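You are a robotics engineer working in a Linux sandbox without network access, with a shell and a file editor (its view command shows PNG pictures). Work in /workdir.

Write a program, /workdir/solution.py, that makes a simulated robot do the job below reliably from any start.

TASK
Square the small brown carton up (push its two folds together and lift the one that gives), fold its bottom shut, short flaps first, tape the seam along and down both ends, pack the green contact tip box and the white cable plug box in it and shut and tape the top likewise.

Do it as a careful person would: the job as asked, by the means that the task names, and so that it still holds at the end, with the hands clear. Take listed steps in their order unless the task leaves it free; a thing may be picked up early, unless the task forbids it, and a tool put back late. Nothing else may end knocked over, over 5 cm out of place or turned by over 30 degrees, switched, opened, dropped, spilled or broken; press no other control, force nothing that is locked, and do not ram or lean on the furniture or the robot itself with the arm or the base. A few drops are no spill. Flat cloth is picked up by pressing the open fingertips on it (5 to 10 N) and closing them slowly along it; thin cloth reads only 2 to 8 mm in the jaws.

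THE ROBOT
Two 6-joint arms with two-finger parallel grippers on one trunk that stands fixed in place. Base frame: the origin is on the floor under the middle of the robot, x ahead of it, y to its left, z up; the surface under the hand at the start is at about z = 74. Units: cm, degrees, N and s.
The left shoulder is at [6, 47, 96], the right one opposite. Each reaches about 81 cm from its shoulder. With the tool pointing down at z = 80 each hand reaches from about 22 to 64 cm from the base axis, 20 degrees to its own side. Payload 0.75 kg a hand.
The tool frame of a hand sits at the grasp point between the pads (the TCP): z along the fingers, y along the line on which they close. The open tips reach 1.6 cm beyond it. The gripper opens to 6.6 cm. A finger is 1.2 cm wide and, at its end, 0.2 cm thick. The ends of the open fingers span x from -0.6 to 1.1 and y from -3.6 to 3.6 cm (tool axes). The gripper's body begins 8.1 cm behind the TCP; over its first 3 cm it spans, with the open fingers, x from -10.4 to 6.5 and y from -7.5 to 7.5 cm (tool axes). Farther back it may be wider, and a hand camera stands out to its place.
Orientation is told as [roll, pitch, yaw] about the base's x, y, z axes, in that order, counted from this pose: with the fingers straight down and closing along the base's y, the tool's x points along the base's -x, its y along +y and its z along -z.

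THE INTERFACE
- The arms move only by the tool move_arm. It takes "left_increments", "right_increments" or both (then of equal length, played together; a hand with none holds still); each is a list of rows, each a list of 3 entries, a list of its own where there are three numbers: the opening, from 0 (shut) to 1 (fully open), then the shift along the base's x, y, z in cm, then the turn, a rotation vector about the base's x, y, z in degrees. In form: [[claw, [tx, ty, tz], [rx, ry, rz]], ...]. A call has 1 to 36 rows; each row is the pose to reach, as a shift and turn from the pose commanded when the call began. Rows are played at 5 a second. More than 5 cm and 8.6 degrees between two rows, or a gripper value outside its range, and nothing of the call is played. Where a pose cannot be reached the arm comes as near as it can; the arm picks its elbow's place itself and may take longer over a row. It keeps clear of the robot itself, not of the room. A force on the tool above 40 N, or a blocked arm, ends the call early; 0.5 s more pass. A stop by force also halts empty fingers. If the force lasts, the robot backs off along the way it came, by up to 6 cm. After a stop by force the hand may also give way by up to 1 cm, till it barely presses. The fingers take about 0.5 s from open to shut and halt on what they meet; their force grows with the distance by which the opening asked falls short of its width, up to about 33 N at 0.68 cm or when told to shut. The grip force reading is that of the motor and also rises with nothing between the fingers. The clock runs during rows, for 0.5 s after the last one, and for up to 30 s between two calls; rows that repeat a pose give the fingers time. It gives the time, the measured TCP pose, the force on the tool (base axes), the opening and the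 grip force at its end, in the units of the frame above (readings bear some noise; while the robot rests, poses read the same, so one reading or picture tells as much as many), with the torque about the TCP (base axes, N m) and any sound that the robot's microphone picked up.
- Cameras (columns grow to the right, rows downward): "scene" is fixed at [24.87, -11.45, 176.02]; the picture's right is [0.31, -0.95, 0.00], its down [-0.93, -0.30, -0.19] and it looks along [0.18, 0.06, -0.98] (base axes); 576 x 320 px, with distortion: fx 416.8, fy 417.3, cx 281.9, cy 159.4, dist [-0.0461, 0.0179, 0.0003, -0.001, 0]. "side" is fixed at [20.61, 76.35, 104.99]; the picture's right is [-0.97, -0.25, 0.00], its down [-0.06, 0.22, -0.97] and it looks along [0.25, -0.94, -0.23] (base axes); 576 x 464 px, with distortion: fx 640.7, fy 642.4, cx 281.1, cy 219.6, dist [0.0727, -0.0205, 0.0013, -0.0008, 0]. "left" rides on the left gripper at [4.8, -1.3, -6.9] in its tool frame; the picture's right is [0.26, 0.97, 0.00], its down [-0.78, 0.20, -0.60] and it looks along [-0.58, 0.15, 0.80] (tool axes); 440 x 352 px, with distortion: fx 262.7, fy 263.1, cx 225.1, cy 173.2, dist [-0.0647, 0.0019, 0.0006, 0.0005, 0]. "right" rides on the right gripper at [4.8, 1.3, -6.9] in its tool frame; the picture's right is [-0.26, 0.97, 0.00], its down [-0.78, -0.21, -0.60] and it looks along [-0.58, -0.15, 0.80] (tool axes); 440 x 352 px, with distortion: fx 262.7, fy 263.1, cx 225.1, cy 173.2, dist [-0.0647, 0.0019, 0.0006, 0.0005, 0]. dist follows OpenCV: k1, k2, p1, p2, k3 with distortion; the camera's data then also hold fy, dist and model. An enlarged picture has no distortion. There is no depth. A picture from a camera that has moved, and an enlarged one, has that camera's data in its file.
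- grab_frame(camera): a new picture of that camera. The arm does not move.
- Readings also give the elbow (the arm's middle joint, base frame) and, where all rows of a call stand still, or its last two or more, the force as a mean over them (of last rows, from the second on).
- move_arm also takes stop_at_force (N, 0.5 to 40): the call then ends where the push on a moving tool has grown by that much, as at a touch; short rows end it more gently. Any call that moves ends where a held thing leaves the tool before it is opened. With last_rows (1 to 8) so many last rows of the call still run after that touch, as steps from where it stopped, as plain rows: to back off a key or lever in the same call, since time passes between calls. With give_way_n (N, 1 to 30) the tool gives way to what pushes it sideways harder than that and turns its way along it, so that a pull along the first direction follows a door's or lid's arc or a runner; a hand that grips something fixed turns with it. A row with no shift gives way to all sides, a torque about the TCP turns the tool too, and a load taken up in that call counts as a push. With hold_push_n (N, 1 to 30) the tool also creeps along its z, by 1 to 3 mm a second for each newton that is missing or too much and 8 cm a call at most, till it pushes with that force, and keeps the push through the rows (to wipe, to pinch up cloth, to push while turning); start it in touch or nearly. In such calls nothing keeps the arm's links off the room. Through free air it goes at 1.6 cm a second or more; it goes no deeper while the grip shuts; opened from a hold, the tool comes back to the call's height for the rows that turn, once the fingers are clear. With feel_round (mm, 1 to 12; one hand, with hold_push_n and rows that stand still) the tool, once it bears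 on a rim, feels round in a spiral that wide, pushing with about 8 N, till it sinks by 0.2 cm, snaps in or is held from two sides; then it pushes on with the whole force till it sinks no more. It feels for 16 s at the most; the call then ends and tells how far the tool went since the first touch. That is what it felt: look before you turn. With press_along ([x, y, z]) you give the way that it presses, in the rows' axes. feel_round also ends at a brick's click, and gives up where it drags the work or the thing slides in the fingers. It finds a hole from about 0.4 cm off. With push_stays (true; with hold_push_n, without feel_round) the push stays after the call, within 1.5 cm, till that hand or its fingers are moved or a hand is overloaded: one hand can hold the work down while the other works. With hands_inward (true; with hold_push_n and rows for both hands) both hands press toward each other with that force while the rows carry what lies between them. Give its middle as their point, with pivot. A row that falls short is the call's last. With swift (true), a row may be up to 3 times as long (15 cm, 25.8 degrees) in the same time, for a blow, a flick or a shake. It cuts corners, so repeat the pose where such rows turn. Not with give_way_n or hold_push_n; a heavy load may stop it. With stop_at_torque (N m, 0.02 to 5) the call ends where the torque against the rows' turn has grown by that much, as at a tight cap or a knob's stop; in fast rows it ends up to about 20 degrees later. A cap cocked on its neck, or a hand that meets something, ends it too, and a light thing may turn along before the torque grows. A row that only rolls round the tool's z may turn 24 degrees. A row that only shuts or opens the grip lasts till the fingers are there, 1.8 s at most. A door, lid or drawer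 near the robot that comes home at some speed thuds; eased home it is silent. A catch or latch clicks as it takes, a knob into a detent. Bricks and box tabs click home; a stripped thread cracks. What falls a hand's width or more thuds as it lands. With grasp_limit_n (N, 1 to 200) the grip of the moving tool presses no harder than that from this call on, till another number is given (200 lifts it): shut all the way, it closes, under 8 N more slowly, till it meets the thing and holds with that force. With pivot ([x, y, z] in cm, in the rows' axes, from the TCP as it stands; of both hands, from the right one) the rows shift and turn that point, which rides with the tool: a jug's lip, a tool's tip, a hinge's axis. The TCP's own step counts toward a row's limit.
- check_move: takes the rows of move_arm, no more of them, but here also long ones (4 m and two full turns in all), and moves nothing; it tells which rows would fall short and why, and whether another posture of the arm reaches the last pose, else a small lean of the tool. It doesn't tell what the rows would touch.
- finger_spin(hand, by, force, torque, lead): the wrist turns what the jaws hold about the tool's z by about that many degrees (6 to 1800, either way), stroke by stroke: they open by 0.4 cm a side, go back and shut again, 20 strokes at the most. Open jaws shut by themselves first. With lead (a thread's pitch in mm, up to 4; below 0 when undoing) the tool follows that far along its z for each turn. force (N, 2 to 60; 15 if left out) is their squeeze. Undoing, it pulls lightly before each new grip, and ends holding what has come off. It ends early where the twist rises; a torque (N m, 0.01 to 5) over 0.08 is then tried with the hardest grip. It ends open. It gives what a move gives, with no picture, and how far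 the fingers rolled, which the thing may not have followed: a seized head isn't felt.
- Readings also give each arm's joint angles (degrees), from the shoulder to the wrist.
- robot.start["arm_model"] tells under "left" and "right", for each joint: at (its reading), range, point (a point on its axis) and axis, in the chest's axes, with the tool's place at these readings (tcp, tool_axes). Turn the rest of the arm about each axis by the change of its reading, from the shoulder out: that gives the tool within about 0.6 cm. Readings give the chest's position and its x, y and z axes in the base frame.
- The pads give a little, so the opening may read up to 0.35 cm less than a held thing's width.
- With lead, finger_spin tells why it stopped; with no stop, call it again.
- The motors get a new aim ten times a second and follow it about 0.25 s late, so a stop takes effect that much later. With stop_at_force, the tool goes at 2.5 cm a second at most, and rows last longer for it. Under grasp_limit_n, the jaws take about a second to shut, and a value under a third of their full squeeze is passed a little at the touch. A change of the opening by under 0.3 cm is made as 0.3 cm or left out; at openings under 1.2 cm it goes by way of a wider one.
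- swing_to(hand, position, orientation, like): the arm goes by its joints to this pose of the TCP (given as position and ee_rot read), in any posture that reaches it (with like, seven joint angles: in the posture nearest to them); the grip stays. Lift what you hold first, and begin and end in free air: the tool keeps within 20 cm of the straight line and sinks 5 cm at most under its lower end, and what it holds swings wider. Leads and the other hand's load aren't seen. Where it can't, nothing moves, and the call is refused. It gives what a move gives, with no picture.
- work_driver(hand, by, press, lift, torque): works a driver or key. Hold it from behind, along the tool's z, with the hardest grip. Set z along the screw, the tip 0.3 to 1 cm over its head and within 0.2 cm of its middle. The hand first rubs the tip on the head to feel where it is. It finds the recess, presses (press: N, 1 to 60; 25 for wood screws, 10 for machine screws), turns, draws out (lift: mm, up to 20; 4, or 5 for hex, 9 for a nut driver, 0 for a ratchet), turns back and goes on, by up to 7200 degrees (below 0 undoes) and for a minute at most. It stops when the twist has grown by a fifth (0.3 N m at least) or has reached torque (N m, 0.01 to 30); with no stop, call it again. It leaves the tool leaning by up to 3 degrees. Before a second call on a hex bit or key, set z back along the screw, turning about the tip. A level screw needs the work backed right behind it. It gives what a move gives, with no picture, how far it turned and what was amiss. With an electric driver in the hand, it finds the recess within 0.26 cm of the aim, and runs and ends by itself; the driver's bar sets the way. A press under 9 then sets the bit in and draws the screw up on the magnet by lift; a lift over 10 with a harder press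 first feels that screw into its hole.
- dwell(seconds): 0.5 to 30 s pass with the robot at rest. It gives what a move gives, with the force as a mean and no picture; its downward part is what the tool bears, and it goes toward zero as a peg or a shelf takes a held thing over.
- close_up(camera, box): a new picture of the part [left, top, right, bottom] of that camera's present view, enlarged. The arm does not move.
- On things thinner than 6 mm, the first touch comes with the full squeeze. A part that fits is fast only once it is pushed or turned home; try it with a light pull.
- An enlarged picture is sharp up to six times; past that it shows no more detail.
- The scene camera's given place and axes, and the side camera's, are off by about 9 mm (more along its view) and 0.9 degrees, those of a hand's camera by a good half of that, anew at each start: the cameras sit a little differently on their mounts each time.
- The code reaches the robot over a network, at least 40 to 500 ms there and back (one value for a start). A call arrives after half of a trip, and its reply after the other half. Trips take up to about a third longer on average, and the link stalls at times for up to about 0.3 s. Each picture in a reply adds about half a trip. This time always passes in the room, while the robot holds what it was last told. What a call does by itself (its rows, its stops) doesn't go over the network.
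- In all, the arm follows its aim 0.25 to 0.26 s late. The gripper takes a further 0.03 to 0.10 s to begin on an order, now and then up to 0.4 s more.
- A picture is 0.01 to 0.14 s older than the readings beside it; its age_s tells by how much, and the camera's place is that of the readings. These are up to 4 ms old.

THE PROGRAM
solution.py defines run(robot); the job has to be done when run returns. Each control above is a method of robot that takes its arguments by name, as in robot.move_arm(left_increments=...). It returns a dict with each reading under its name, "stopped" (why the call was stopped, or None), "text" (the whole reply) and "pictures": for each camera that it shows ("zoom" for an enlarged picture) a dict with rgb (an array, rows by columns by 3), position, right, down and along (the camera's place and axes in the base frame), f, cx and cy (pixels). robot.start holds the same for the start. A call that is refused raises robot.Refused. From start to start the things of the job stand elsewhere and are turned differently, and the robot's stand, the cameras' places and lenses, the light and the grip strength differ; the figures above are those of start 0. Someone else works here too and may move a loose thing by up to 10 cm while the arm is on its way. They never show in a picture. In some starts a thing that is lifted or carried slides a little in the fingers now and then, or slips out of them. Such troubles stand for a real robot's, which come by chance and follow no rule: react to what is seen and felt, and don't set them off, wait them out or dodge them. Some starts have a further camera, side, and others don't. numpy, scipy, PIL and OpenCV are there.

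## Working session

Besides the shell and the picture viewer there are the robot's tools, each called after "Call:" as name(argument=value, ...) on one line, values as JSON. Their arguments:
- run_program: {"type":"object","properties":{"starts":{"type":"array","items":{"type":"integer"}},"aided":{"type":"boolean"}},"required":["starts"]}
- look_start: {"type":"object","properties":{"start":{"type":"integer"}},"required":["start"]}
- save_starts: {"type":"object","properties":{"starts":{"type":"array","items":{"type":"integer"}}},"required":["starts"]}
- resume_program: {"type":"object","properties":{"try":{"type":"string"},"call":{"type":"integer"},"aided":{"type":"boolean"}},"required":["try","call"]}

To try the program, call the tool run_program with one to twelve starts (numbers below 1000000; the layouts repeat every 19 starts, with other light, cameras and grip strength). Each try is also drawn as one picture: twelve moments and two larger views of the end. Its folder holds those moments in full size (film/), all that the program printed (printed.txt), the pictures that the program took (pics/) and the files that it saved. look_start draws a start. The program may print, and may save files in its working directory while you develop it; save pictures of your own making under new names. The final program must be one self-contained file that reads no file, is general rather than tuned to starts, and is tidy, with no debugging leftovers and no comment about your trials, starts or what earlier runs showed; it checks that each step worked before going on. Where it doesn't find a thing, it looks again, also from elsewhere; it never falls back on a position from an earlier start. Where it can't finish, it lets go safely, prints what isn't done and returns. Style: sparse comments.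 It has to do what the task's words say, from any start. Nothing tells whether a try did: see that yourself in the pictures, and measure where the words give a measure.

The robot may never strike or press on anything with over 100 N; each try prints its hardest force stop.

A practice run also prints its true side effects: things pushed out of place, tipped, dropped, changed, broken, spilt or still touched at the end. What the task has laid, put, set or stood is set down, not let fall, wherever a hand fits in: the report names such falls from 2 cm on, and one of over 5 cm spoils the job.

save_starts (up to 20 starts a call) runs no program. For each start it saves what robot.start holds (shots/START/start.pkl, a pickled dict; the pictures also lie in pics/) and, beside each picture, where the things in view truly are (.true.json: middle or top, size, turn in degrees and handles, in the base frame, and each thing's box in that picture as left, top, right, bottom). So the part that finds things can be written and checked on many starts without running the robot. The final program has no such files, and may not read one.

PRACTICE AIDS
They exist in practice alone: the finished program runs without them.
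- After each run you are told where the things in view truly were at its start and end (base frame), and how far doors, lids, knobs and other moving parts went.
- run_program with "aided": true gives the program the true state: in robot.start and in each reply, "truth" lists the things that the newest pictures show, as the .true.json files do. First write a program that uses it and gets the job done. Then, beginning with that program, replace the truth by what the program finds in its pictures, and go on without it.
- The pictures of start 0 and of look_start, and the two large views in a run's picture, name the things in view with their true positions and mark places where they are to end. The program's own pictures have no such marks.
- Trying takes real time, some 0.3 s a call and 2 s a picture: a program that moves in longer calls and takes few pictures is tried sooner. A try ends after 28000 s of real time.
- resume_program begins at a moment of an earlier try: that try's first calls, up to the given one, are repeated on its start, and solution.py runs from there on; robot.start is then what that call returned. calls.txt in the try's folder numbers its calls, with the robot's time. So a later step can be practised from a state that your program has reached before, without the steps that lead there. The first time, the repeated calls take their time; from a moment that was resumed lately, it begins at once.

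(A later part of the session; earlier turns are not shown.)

```bash
cd /workdir && ls src dev runs | head -100
```

```text
dev:
build.sh
cal.py
env.py
k.py
last.sh
lay.py
lib0.py
lib1.py
mk.sh
mock.py
mont.py
off.py

runs:
002_start0
003_start7
004_start0
005_start0
006_start17
007_start17
008_start17
009_start17
010_start14
011_start0
012_start0
013_start0
014_start0
015_start0
016_start0
017_start0
018_start0
019_start0
020_start0
021_start0
022_start0
023_start0
024_start0
025_start0
026_start0
027_start0
028_start0
029_start0
030_start0
031_start0
032_start0
033_start0
033_start5
034_start0
035_start0
036_start0
037_start0
038_start0
038_start11
038_start14
038_start8
039_start0
039_start11
039_start8
040_start0
040_start11
040_start8
041_start0
041_start11
041_start13
041_start8
042_start0
042_start11
042_start13

src:
a_geom.py
b_arm.py
c_eye.py
d_job.py
dev_head.py
```

```bash
cd /workdir && cat src/a_geom.py src/b_arm.py
```

```text
"""Erect a flat carton, shut and tape its bottom, pack two boxes in it, shut and tape its top.

Units are cm, degrees and N, in the robot's base frame.
"""
from collections import namedtuple
from copy import copy
from functools import cached_property

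import cv2
import numpy as np
from scipy.optimize import least_squares, minimize
from scipy.spatial.transform import Rotation

X, Y, Z = np.eye(3)
DOWN = np.diag([-1.0, 1.0, -1.0])
TABLE = 74.0
PLATFORM_FRONT, PLATFORM_TOP = 18.0, 83.3
TIP, OPEN = 1.6, 6.6
BOARD = 0.35

Pose = namedtuple("Pose", "p R opening q", defaults=[None, None])


class Trouble(Exception):
    """A step did not work."""


def vec(*values):
    return np.array(values, float)


def unit(v):
    return np.asarray(v, float) / np.linalg.norm(v)


def sin(angle):
    return np.sin(np.radians(angle))


def cos(angle):
    return np.cos(np.radians(angle))


def wrap(angle, period=360):
    return (angle + period / 2) % period - period / 2


def heading(angle):
    return vec(cos(angle), sin(angle), 0)


def bearing(v):
    return np.degrees(np.arctan2(v[1], v[0]))


def rot(axis, angle):
    return cv2.Rodrigues(unit(axis) * np.radians(angle))[0]


def from_rotvec(v):
    return cv2.Rodrigues(np.radians(np.asarray(v, float)))[0]


def to_rotvec(R):
    return np.degrees(Rotation.from_matrix(R).as_rotvec())


def aim(azimuth, lean, roll=0):
    """Fingers leaning from straight down toward azimuth; at roll 0 the bracket is on that side."""
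    return rot(Z, azimuth) @ rot(Y, -lean) @ DOWN @ rot(Z, roll)


def by_tip(tip, R, opening=None):
    return Pose(tip - TIP * R[:, 2], R, opening)


def shifted(pose, shift, opening=None):
    return Pose(pose.p + shift, pose.R, opening)


def backed(pose, distance, opening=None):
    return shifted(pose, -distance * pose.R[:, 2], opening)


def steps_between(a, b, speed, turn):
    most = max(np.linalg.norm(b.p - a.p) / speed, np.linalg.norm(to_rotvec(b.R @ a.R.T)) / turn)
    return max(1, int(np.ceil(most - 1e-6)))


def between(a, b, steps):
    turn = to_rotvec(b.R @ a.R.T)
    return [Pose(a.p + (b.p - a.p) * t, from_rotvec(turn * t) @ a.R, b.opening)
            for t in np.arange(1, steps) / steps] + [b]


# ---------------------------------------------------------------- arms

LIMITS = vec([-175, 175], [-104, 70], [2, 178], [-175, 175], [-105, 126], [-175, 175])
UPPER_ARM, FOREARM, WRIST = vec(5.955, 0, 30), 30.0, 20.0
FLANGE = rot(Y, -90) @ DOWN
FRICTION = vec(0.25, 0.95, 0.62, 0.37, 0.42, 0.37)  # degrees that a moving joint trails by
COMPLIANCE = vec(1.0, 0.62, 0.33, 1.25, 0.68, 2.5)  # degrees per N m
SAG = (3.8 * Z, vec(0, 0, -12))
# Outline of the gripper in its tool frame: tips, rail, camera, bracket, motor.
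OUTLINE = vec([0, 3.6, 1.6], [0, -3.6, 1.6], [0, 7.5, -8.5], [0, -7.5, -8.5], [0, 7.5, -11],
              [0, -7.5, -11], [6.5, 0, -7], [-10.4, 0, -8.5], [-10.4, 0, -13], [3, 0, -20], [-3, 0, -20])


class Hand:
    """One arm. Poses and joints are the true ones; only `reading` and `command` are the motors'."""

    def __init__(self, name, readings):
        self.name = name
        self.side = 1 if name == "right" else -1
        self.shoulder = vec(*readings["chest position"]) + readings["arm_model"][name]["point"][1]
        self.offsets, self.bias = np.zeros(6), np.zeros(6)
        self.opening = OPEN
        self.load = None
        self.read(readings)
        self.command = self.reading
        self.restart()

    def read(self, readings):
        turn = Rotation.from_euler("xyz", readings[self.name + "_ee_rot"], degrees=True)
        self.reading = Pose(vec(*readings[self.name + "_position"]), turn.as_matrix() @ DOWN)
        self.motors = np.delete(vec(*readings[self.name + "_joint angles"]), 2)
        self.width = readings[self.name + "_grip_width"]

    @property
    def at(self):
        return self.pose_of(self.motors + self.offsets)

    def restart(self):
        """Plan the next move from where the hand is, not from where it was meant to be."""
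        self.goal, self.q = self.at, self.motors + self.offsets
        asked = self.solve(self.command, self.motors)
        lag = 0 if asked is None else asked - self.motors - self.bias - self.give(self.q)
        self.lag = np.clip(lag / FRICTION, -1, 1)

    def chain(self, q):
        base = rot(Z, self.side * q[0])
        elbow = self.shoulder + base @ rot(Y, q[1]) @ UPPER_ARM
        forearm = base @ rot(Y, q[1] + q[2] - 90)
        wrist = elbow + FOREARM * forearm[:, 0]
        rolled = forearm @ rot(X, self.side * q[3])
        R = rolled @ rot(Y, q[4]) @ rot(X, self.side * q[5]) @ FLANGE
        axes = [self.side * Z, base[:, 1], base[:, 1], self.side * forearm[:, 0], rolled[:, 1], self.side * R[:, 2]]
        points = [self.shoulder, self.shoulder, elbow, wrist, wrist, wrist]
        return Pose(wrist + WRIST * R[:, 2], R), np.array(axes), np.array(points)

    def pose_of(self, q):
        return self.chain(q)[0]

    def stretch(self, pose):
        return np.linalg.norm(pose.p - WRIST * pose.R[:, 2] - self.shoulder)

    def postures(self, pose):
        """The joints for a pose, with the wrist bent one way and the other."""
        d = pose.p - WRIST * pose.R[:, 2] - self.shoulder
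        length, upper = np.linalg.norm(d), np.linalg.norm(UPPER_ARM)
        if length > upper + FOREARM - 0.05:
            return []
        rise = np.arctan2(d[2], np.hypot(d[0], d[1]))
        up = rise + np.arccos((upper ** 2 + length ** 2 - FOREARM ** 2) / (2 * upper * length))
        down = rise - np.arccos((FOREARM ** 2 + length ** 2 - upper ** 2) / (2 * FOREARM * length))
        q2 = 90 - np.degrees(up + np.arctan2(UPPER_ARM[0], UPPER_ARM[2]))
        q3 = 90 - np.degrees(down) - q2
        M = (rot(Z, bearing(d)) @ rot(Y, q2 + q3 - 90)).T @ pose.R @ FLANGE.T
        q5 = np.degrees(np.arccos(np.clip(M[0, 0], -1, 1)))
        q1, q4, q6 = self.side * vec(bearing(d), bearing([-M[2, 0], M[1, 0]]), bearing([M[0, 2], M[0, 1]]))
        return [vec(q1, q2, q3, q4, q5, q6), vec(q1, q2, q3, wrap(q4 + 180), -q5, wrap(q6 + 180))]

    def solve(self, pose, near):
        options = [near + wrap(q - near) for q in self.postures(pose)]
        return min(options, key=lambda q: np.abs(q - near).sum(), default=None)

    def plan(self, path):
        """The posture to begin a path in, and how far it then keeps from limits and the straight wrist."""
        poses = [path[0]] + [p for a, b in zip(path, path[1:]) for p in between(a, b, steps_between(a, b, 3, 6))]
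        reach = 8 * (60.3 - max(map(self.stretch, poses)))
        if reach < 0:
            return reach, None
        options = []
        for first in self.postures(path[0]):
            worst, q = min(reach, 25), first
            for pose in poses:
                q = self.solve(pose, q)
                worst = min(worst, (q - LIMITS[:, 0]).min(), (LIMITS[:, 1] - q).min(), 1.5 * (abs(q[4]) - 6))
            options.append((worst, first))
        return max(options, key=lambda option: min(option[0], 15) - np.abs(option[1] - self.q).max() / 40)

    def choose(self, paths, enough=10):
        """The first of the paths that suits the arm well, or else the one that suits it best."""
        best, best_margin = None, 0
        for path in paths:
            margin = self.plan(path)[0]
            if margin > enough:
                return path
            if margin > best_margin:
                best, best_margin = path, margin
        if best is None:
            raise Trouble(f"the {self.name} hand cannot reach its work")
        return best

    def lowest(self, pose):
        return pose.p[2] + (OUTLINE @ pose.R[2]).min()

    def raised(self, pose, floor):
        """The pose lifted clear of a height, and drawn in if that overstretches the arm."""
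        pose = shifted(pose, max(floor - self.lowest(pose), 0) * Z)
        while self.stretch(pose) > 60.2:
            pose = shifted(pose, unit((self.shoulder - pose.p + WRIST * pose.R[:, 2]) * vec(1, 1, 0)) / 2)
        return pose

    def route(self, pose, q, floor):
        """Up to the floor, over by the joints, and down to the pose."""
        up = self.raised(self.goal, floor)
        first, last = self.solve(up, self.q), self.solve(self.raised(pose, floor), q)
        over = np.linspace(first, last, int(np.abs((last - first) * vec(1, 1, 1, 0.8, 0.8, 0.6)).max() / 3.5) + 2)
        for joints in over[1:-1]:
            while self.lowest(self.pose_of(joints)) < floor - 1:
                joints[1] -= 0.5
        return [up] + [self.pose_of(joints)._replace(opening=pose.opening, q=joints) for joints in over[1:]] + [pose]

    def torques(self, q, force, point):
        pose, axes, points = self.chain(q)
        return (np.cross(pose.p + pose.R @ point - points, force) * axes).sum(axis=1) / 100

    def give(self, q, push=None):
        loads = [load for load in (SAG, self.load, push) if load is not None]
        return COMPLIANCE * sum(self.torques(q, *load) for load in loads)

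    def advance(self, pose, push):
        """Take the pose as the goal; returns the command that allows for the joints' friction and give."""
        q = self.solve(pose, self.q) if pose.q is None else pose.q
        if q is None:
            raise Trouble(f"the {self.name} hand cannot reach {np.round(pose.p)}")
        self.lag = np.clip(self.lag + (q - self.q) / 0.12, -1, 1)
        self.goal, self.q = Pose(pose.p, pose.R), q
        if pose.opening is not None:
            self.opening = pose.opening
        asked = q - self.offsets + self.bias + FRICTION * self.lag + self.give(q, push)
        return self.pose_of(asked)._replace(opening=self.opening)


class Arms:
    def __init__(self, robot):
        self.robot = robot
        self.left, self.right = Hand("left", robot.start), Hand("right", robot.start)
        self.heard = ""

    def call(self, control, **arguments):
        reply = getattr(self.robot, control)(**arguments)
        self.left.read(reply)
        self.right.read(reply)
        self.heard += " ".join(line for line in reply["text"].splitlines() if line.startswith("heard"))
        return reply

    def move(self, paths, speed=2.5, turn=5.5, push=None, **options):
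        """Lead hands through their lists of poses in step. Returns why it was stopped, if it was."""
        paths = {hand: [path] if isinstance(path, Pose) else path for hand, path in paths.items()}
        rows = {hand: [hand.command] for hand in paths}
        for index in range(max(map(len, paths.values()))):
            targets = {hand: path[min(index, len(path) - 1)] for hand, path in paths.items()}
            steps = max(steps_between(hand.goal, target, speed, turn) for hand, target in targets.items())
            legs = {hand: between(hand.goal, target, steps) for hand, target in targets.items()}
            for step in range(steps):
                commands = {hand: hand.advance(leg[step], (push or {}).get(hand)) for hand, leg in legs.items()}
                parts = max(steps_between(rows[hand][-1], row, 4.8, 8.3) for hand, row in commands.items())
                for hand, row in commands.items():
                    rows[hand] += between(rows[hand][-1], row, parts)
        for first in range(1, len(next(iter(rows.values()))), 36):
            for hand in paths:
                chunk = rows[hand][first:first + 36]
                options[hand.name + "_increments"] = [
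                    [row.opening / OPEN, (row.p - hand.command.p).tolist(), to_rotvec(row.R @ hand.command.R.T).tolist()]
                    for row in chunk]
                hand.command = chunk[-1]
            reply = self.call("move_arm", **options)
            stopped = reply["stopped"] or ("out of reach" if "out of reach" in reply["text"] else None)
            if stopped:
                for hand in paths:
                    hand.command = hand.reading
                    hand.restart()
                return stopped
        return None

    def settle(self, *hands, within=0.2):
        """Work off what the hands miss their goals by. For free air only."""
        for _ in range(2):
            off = [hand for hand in hands if np.linalg.norm(hand.at.p - hand.goal.p) > within]
            if not off:
                return
            for hand in off:
                miss = np.clip(hand.q - hand.motors - hand.offsets, -1.5, 1.5)
                hand.bias, hand.q = hand.bias + miss, hand.q - miss
            self.move({hand: [hand.goal] * 2 for hand in off})

    def grip(self, hand, opening):
        self.move({hand: [hand.goal._replace(opening=opening)] * 4})
        return hand.width

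    def swing(self, hand, q):
        """Go by the robot's own joint move, after which the commanded pose is known exactly."""
        pose = hand.pose_of(q - hand.offsets + hand.give(q))
        angles = Rotation.from_matrix(pose.R @ DOWN.T).as_euler("xyz", degrees=True)
        reply = self.call("swing_to", hand=hand.name, position=pose.p.tolist(), orientation=angles.tolist(),
                          like=np.insert(q - hand.offsets, 2, 0).tolist())
        hand.command = hand.reading if reply["stopped"] else pose
        hand.restart()

    def travel(self, paths, floor, speed=4.0):
        """Bring hands to the beginning of their paths, in postures that suit all of the path."""
        routes = {}
        for hand, path in paths.items():
            path = [path] if isinstance(path, Pose) else path
            q = hand.plan(path)[1]
            if q is None:
                raise Trouble(f"the {hand.name} hand cannot reach {np.round(path[0].p)}")
            routes[hand], hand.bias = hand.route(path[0], q, floor), np.zeros(6)
        stopped = self.move(routes, speed, 7.5)
        if stopped:
            raise Trouble("stopped on the way: " + stopped)
```

```bash
cd /workdir && cat src/c_eye.py
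```

```text
# ---------------------------------------------------------------- seeing

PER_CM = 3
MAP = np.dstack(np.meshgrid(np.arange(10, 85, 1 / PER_CM), np.arange(-95, 55, 1 / PER_CM), 0, indexing="ij"))


def block(x, y, z):
    return vec(*[(i, j, k) for i in x for j in y for k in z])


def drum(radius, z):
    return vec(*[radius * heading(angle) + k * Z for angle in range(0, 360, 15) for k in z])


def footprint(solids, border=0.0, origin=MAP[0, 0], shape=MAP.shape[:2]):
    """Mask on the map of convex solids seen from above."""
    mask = np.zeros(shape, np.uint8)
    for corners in solids:
        pixels = (corners - origin)[:, 1::-1] * PER_CM * 16
        cv2.fillConvexPoly(mask, cv2.convexHull(pixels.astype(np.int32)), 1, shift=4)
    return cv2.distanceTransform(1 - mask, cv2.DIST_L2, 3) <= border * PER_CM


def stencil(solids, border=0.0):
    """Footprint about the origin, to be slid over the map."""
    reach = int(np.linalg.norm(np.vstack(solids)[:, :2], axis=1).max() + border + 1)
    return footprint(solids, border, vec(-reach, -reach, 0), (2 * reach * PER_CM + 1,) * 2)


def share(mask, shape):
    """For each place on the map, how much of the stencil the mask covers."""
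    return cv2.filter2D(mask.astype(np.float32), -1, (shape / shape.sum()).astype(np.float32), borderType=cv2.BORDER_CONSTANT)


class View:
    """A picture and the place of the camera that took it."""

    def __init__(self, picture):
        self.rgb = picture["rgb"]
        self.axes = np.column_stack([picture[k] for k in ("right", "down", "along")])
        self.position = vec(*picture["position"])
        self.focal = vec(picture["f"], picture.get("fy") or picture["f"])
        self.middle = vec(picture["cx"], picture["cy"])
        self.bend = np.zeros(5) if picture.get("dist") is None else vec(*picture["dist"])
        self.size = self.rgb.shape[1::-1]

    @cached_property
    def colours(self):
        return Colours(self.rgb)

    def moved(self, R, position):
        view = copy(self)
        view.axes, view.position = R @ self.axes, position
        return view

    def slopes_of(self, points):
        local = (points - self.position) @ self.axes
        return local[..., :2] / np.maximum(local[..., 2:], 1)

    def slopes_at(self, pixels):
        flat = (pixels - self.middle) / self.focal
        return cv2.undistortPoints(flat.reshape(-1, 1, 2), np.eye(3), self.bend).reshape(flat.shape)

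    def project(self, points):
        flat = self.slopes_of(points)
        r2 = np.minimum((flat ** 2).sum(axis=-1, keepdims=True), 2)
        return self.middle + self.focal * flat * (1 + self.bend[0] * r2 + self.bend[1] * r2 ** 2)

    def scale(self, point):
        return self.focal[0] / max((point - self.position) @ self.axes[:, 2], 1)

    def from_above(self, height):
        """Colours of the picture, laid out on the map at this height."""
        return Colours(sample(self.rgb, self.project(MAP + height * Z)))

    def fill(self, solids):
        """Mask of convex solids, each given by its corners."""
        mask = np.zeros(self.size[::-1], np.uint8)
        for corners in solids:
            cv2.fillConvexPoly(mask, cv2.convexHull((self.project(corners) * 16).astype(np.int32)), 1, shift=4)
        return mask > 0

    def match(self, solids, rays):
        """For each ray, the two corners (numbered through all solids) of the outline's nearest side."""
        gaps, ends, first = [], [], 0
        for corners in solids:
            seen = self.slopes_of(corners)
            hull = cv2.convexHull(seen.astype(np.float32), returnPoints=False)[:, 0]
            sides = np.column_stack([hull, np.roll(hull, -1)])
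            normals = (seen[sides[:, 1]] - seen[hull])[:, ::-1] * vec(1, -1)
            outside = (rays @ normals.T - (seen[hull] * normals).sum(axis=1)) / np.linalg.norm(normals, axis=1)
            gaps.append(outside.max(axis=1))
            ends.append(first + sides[outside.argmax(axis=1)])
            first += len(corners)
        return np.array(ends)[np.argmin(gaps, axis=0), np.arange(len(rays))]

    def misses(self, solids, rays, ends):
        """How far the rays pass outside their sides of the outline, in units of what can be expected."""
        corners = np.vstack(solids)
        a, b = self.slopes_of(corners)[ends.T]
        normals = (b - a)[:, ::-1] * vec(1, -1)
        depth = np.linalg.norm(corners[ends].mean(axis=1) - self.position, axis=1)
        return ((rays - a) * normals).sum(axis=1) / np.linalg.norm(normals, axis=1) / np.hypot(0.6 / self.focal[0], 0.08 / depth)

    def rim(self, colour, solids, slack):
        """Rays to where a thing of that colour, near these solids, borders on the table."""
        scale = self.scale(solids[0].mean(axis=0))
        core = self.fill(solids)
        near = cv2.distanceTransform((~core).astype(np.uint8), cv2.DIST_L2, 3) < slack * scale
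        parts = [part for part in blobs(closed(getattr(self.colours, colour) & near, 5))
                 if (part & core).sum() > 0.1 * part.sum() > 0.6 * scale ** 2]
        steps = np.linspace(-4, 4, 17)
        found = [np.zeros((0, 2))]
        for part in parts:
            line = max(cv2.findContours(part.astype(np.uint8), cv2.RETR_EXTERNAL, cv2.CHAIN_APPROX_NONE)[0], key=len)
            line = line[:, 0].astype(float)
            out = (np.roll(line, -4, axis=0) - np.roll(line, 4, axis=0))[:, ::-1] * vec(-1, 1)
            out /= np.linalg.norm(out, axis=1, keepdims=True) + 1e-9
            across = line[:, None] + steps[:, None] * out[:, None]
            hues = sample(self.colours.hue, across)
            contrast = np.median(self.colours.hue[part], axis=0) - hues[:, -1]
            share = np.einsum("nsc,nc->ns", hues - hues[:, -1:], contrast) / ((contrast ** 2).sum(axis=1)[:, None] + 1e-9)
            crossing = np.clip(2 * np.maximum.accumulate(share[:, ::-1], axis=1) - 0.5, 0, 1).sum(axis=1) / 2
            on_table = sample(self.colours.blue.astype(np.float32), across[:, -1:])[:, 0] > 0.9
            found.append((line + (crossing - 4.25)[:, None] * out)[on_table & (crossing > 1) & (crossing < 7.5)])
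        found = np.vstack(found)
        return self.slopes_at(found[::max(4, int(1.5 * scale))]) if len(found) > 15 else np.zeros((0, 2))


def sample(image, pixels):
    return cv2.remap(image, pixels.astype(np.float32), None, cv2.INTER_LINEAR)


class Colours:
    """Masks of the colours, with the light balanced on the blue table top."""

    def __init__(self, rgb):
        smooth = cv2.GaussianBlur(rgb.astype(np.float32), (0, 0), 0.8)
        r, g, b = cv2.split(smooth)
        table = smooth[(b > 1.35 * r + 8) & (b > 1.1 * g) & (b < 1.6 * g)]
        if len(table) > 1000:
            smooth *= np.float32([89, 120, 156]) / np.median(table, axis=0)
            r, g, b = cv2.split(smooth)
        warmth = (r - b) / (r + b + 20)
        redness = (r - g) / (r + g + 20)
        self.hue = smooth / (r + g + b + 10)[..., None]
        self.light = np.maximum(np.maximum(r, g), b)
        self.green = (g - np.maximum(r, b)) / (g + 20) > 0.08
        self.blue = (warmth < -0.13) & (b > g) & (b > 55)
        self.red = (redness > 0.18) & (g - b < 0.22 * (r - g))
        self.orange = (warmth > 0.37) & (redness > 0.1) & ~self.red
        self.fiery = self.red | self.orange
        self.brown = (warmth > 0.13) & (warmth < 0.4) & (redness > 0.03) & (r > 70) & ~self.red
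        self.white = (np.abs(warmth) < 0.1) & (self.light > 150) & ~self.green


def blobs(mask, clean=3):
    """Masks of the connected parts, largest first."""
    mask = cv2.morphologyEx(mask.astype(np.uint8), cv2.MORPH_OPEN, np.ones((clean, clean), np.uint8))
    _, labels, stats, _ = cv2.connectedComponentsWithStats(mask)
    return [labels == 1 + i for i in np.argsort(-stats[1:, cv2.CC_STAT_AREA])[:20]]


def closed(mask, size):
    disc = cv2.getStructuringElement(cv2.MORPH_ELLIPSE, (size, size))
    return cv2.morphologyEx(mask.astype(np.uint8), cv2.MORPH_CLOSE, disc) > 0


class Thing:
    """Something that stands on the table, made of convex solids."""

    def __init__(self, name, colour, *solids):
        self.name, self.colour, self.solids = name, colour, solids
        self.size = np.ptp(np.vstack(solids), axis=0)

    def at(self, place):
        R = rot(Z, place[2])
        return [corners @ R.T + vec(place[0], place[1], TABLE) for corners in self.solids]


def panel(x, half, z):
    return vec(*[(i, j, h + k) for i, h in zip(x, z) for j in (-half, half) for k in (0, BOARD)])


FLAT = Thing("flat carton", "brown",
             panel((-11.65, 12), 13.65, (0, 0)), panel((12.3, 28.7), 13.37, (0, 0.6)),
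             panel((-11.7, 4.7), 13.37, (0.3, 0.95)), panel((5, 28.92), 13.73, (0.95, 1)),
             block((-12.07, 0), (-5, 5), (0, 0.67)), block((17, 29.32), (-5, 5), (0.6, 1.35)))
GREEN_BOX = Thing("green contact tip box", "green", block((-4.96, 4.96), (-2.48, 2.48), (0, 3.48)))
WHITE_BOX = Thing("white cable plug box", "white", block((-6.27, 6.27), (-2.79, 2.79), (0, 4.5)))
GUN = Thing("tape gun", "fiery", drum(5.3, (0.5, 5.3)), block((-18.4, -5.6), (-3.9, -1.7), (1.2, 4.6)))


def fit_outlines(scene, start, spread, colours, slack):
    """Settings for which the outlines of the solids lie on the rims seen.

    scene(settings) gives a list of views and, for each colour, a list of solids.
    Returns the settings, how unsure each is, and the share of the rims that fit.
    """
    def misses(x):
        views, models = scene(x)
        return np.concatenate([(x - start) / spread] + [views[i].misses(models[k], rays, ends[i, k]) for (i, k), rays in rims.items()])

    def weighed(x):
        found = misses(x)
        found[len(x):] *= np.sqrt(1 / (1 + (found[len(x):] / width) ** 2))
        return found

    x, rims = start, {}
    for width in (12, 6, 3, 2, 2):
        views, models = scene(x)
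        if width in (12, 3):
            rims = {(i, k): view.rim(colour, model, slack if width == 12 else 1.5)
                    for i, view in enumerate(views) for k, (colour, model) in enumerate(zip(colours, models))}
            rims = {key: rays for key, rays in rims.items() if len(rays)}
        ends = {(i, k): views[i].match(models[k], rays) for (i, k), rays in rims.items()}
        fit = least_squares(weighed, x, max_nfev=8)
        x = fit.x
    fitting = np.abs(misses(x)[len(x):]) < 3
    return x, np.sqrt(np.diag(np.linalg.inv(fit.jac.T @ fit.jac))), fitting.sum() / (len(fitting) + 1)


def spot(view, thing, yaws, near=None):
    """Rough x, y and yaw of a thing, where a patch of its colour and shape lies on the table."""
    colours = view.from_above(TABLE + 0.6 * thing.size[2])
    inside = getattr(colours, thing.colour)
    best, top = None, 0.55
    for yaw in yaws:
        solids = thing.at((0, 0, yaw))
        around = stencil(solids, 2.5)
        core = np.pad(stencil(solids), (len(around) - len(stencil(solids))) // 2)
        score = share(inside, core) + share(0.4 * colours.blue - 0.6 * inside, around & ~core)
        if near is not None:
            score[np.linalg.norm(MAP[..., :2] - near[:2], axis=2) > 16] = 0
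        if score.max() > top:
            best, top = vec(*MAP.reshape(-1, 3)[score.argmax()][:2], yaw), score.max()
    return best


class Eyes:
    """The cameras, placed where they truly are."""

    def __init__(self, arms):
        self.arms = arms
        self.corrections = {name: np.zeros(6) for name in ("left", "right", "scene")}
        self.overhead = "scene", View(arms.robot.start["pictures"]["scene"]), None

    def shoot(self, camera, box=None):
        """A view as the robot reports it, with the joints of the arm that carries the camera."""
        if box is None:
            picture = self.arms.robot.grab_frame(camera=camera)["pictures"][camera]
        else:
            picture = self.arms.robot.close_up(camera=camera, box=box)["pictures"]["zoom"]
        view, hand = View(picture), getattr(self.arms, camera, None)
        if hand is None:
            return camera, view, None
        tool = hand.reading
        return camera, view.moved(tool.R.T, (view.position - tool.p) @ tool.R), hand.motors

    def place(self, shot):
        camera, view, motors = shot
        correction = self.corrections[camera]
        view = view.moved(from_rotvec(correction[:3]), view.position + correction[3:])
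        if motors is None:
            return view
        hand = getattr(self.arms, camera)
        tool = hand.pose_of(motors + hand.offsets)
        return view.moved(tool.R, tool.p + tool.R @ view.position)

    def view(self, camera):
        return self.place(self.shoot(camera))

    def shoot_round(self, solids, border=5.0):
        """An enlarged overhead picture of these solids."""
        whole, corners = self.place(self.overhead), np.vstack(solids)
        pixels = whole.project(corners)
        border *= whole.scale(corners.mean(axis=0))
        low = np.clip(pixels.min(axis=0) - border, 0, vec(*whole.size) - 30)
        high = np.clip(pixels.max(axis=0) + border, low + 30, whole.size)
        return self.shoot("scene", [int(v) for v in (*low, *high)])

    def locate(self, thing, guess, views, slack=2.5):
        """Exact place of a thing that lies near the guess, or None."""
        place, unsure, fitting = fit_outlines(lambda x: (views, [thing.at(x)]), guess, vec(3, 3, 12, 5)[:len(guess)],
                                              [thing.colour], slack)
        return place if fitting > 0.7 and unsure[:2].max() < 0.2 and unsure[2] < 1.5 else None

    def calibrate(self, shots, places):
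        """Find the joint offsets and camera mounts that explain all outlines of the things at once."""
        def scene(x):
            self.arms.left.offsets, self.arms.right.offsets = x[:6], x[6:12]
            self.corrections = dict(zip(self.corrections, x[12:30].reshape(3, 6)))
            return [self.place(shot) for shot in shots], [thing.at(p) for thing, p in zip(places, x[30:].reshape(-1, 3))]

        spread = np.concatenate([[0.3, 0.25, 0.25, 1, 0.75, 1] * 2, [0.15, 0.15, 0.15, 0.12, 0.12, 0.2] * 2,
                                 [0.25, 0.25, 0.25, 0.25, 0.25, 0.45], [10] * 3 * len(places)])
        x, unsure, fitting = fit_outlines(scene, np.concatenate([np.zeros(30), *places.values()]), spread,
                                          [thing.colour for thing in places], 5)
        scene(x)
        places.update(zip(places, x[30:].reshape(-1, 3)))
        return fitting > 0.93 and unsure[[0, 1, 2, 3, 4, 6, 7, 8, 9, 10]].max() < 0.2
```

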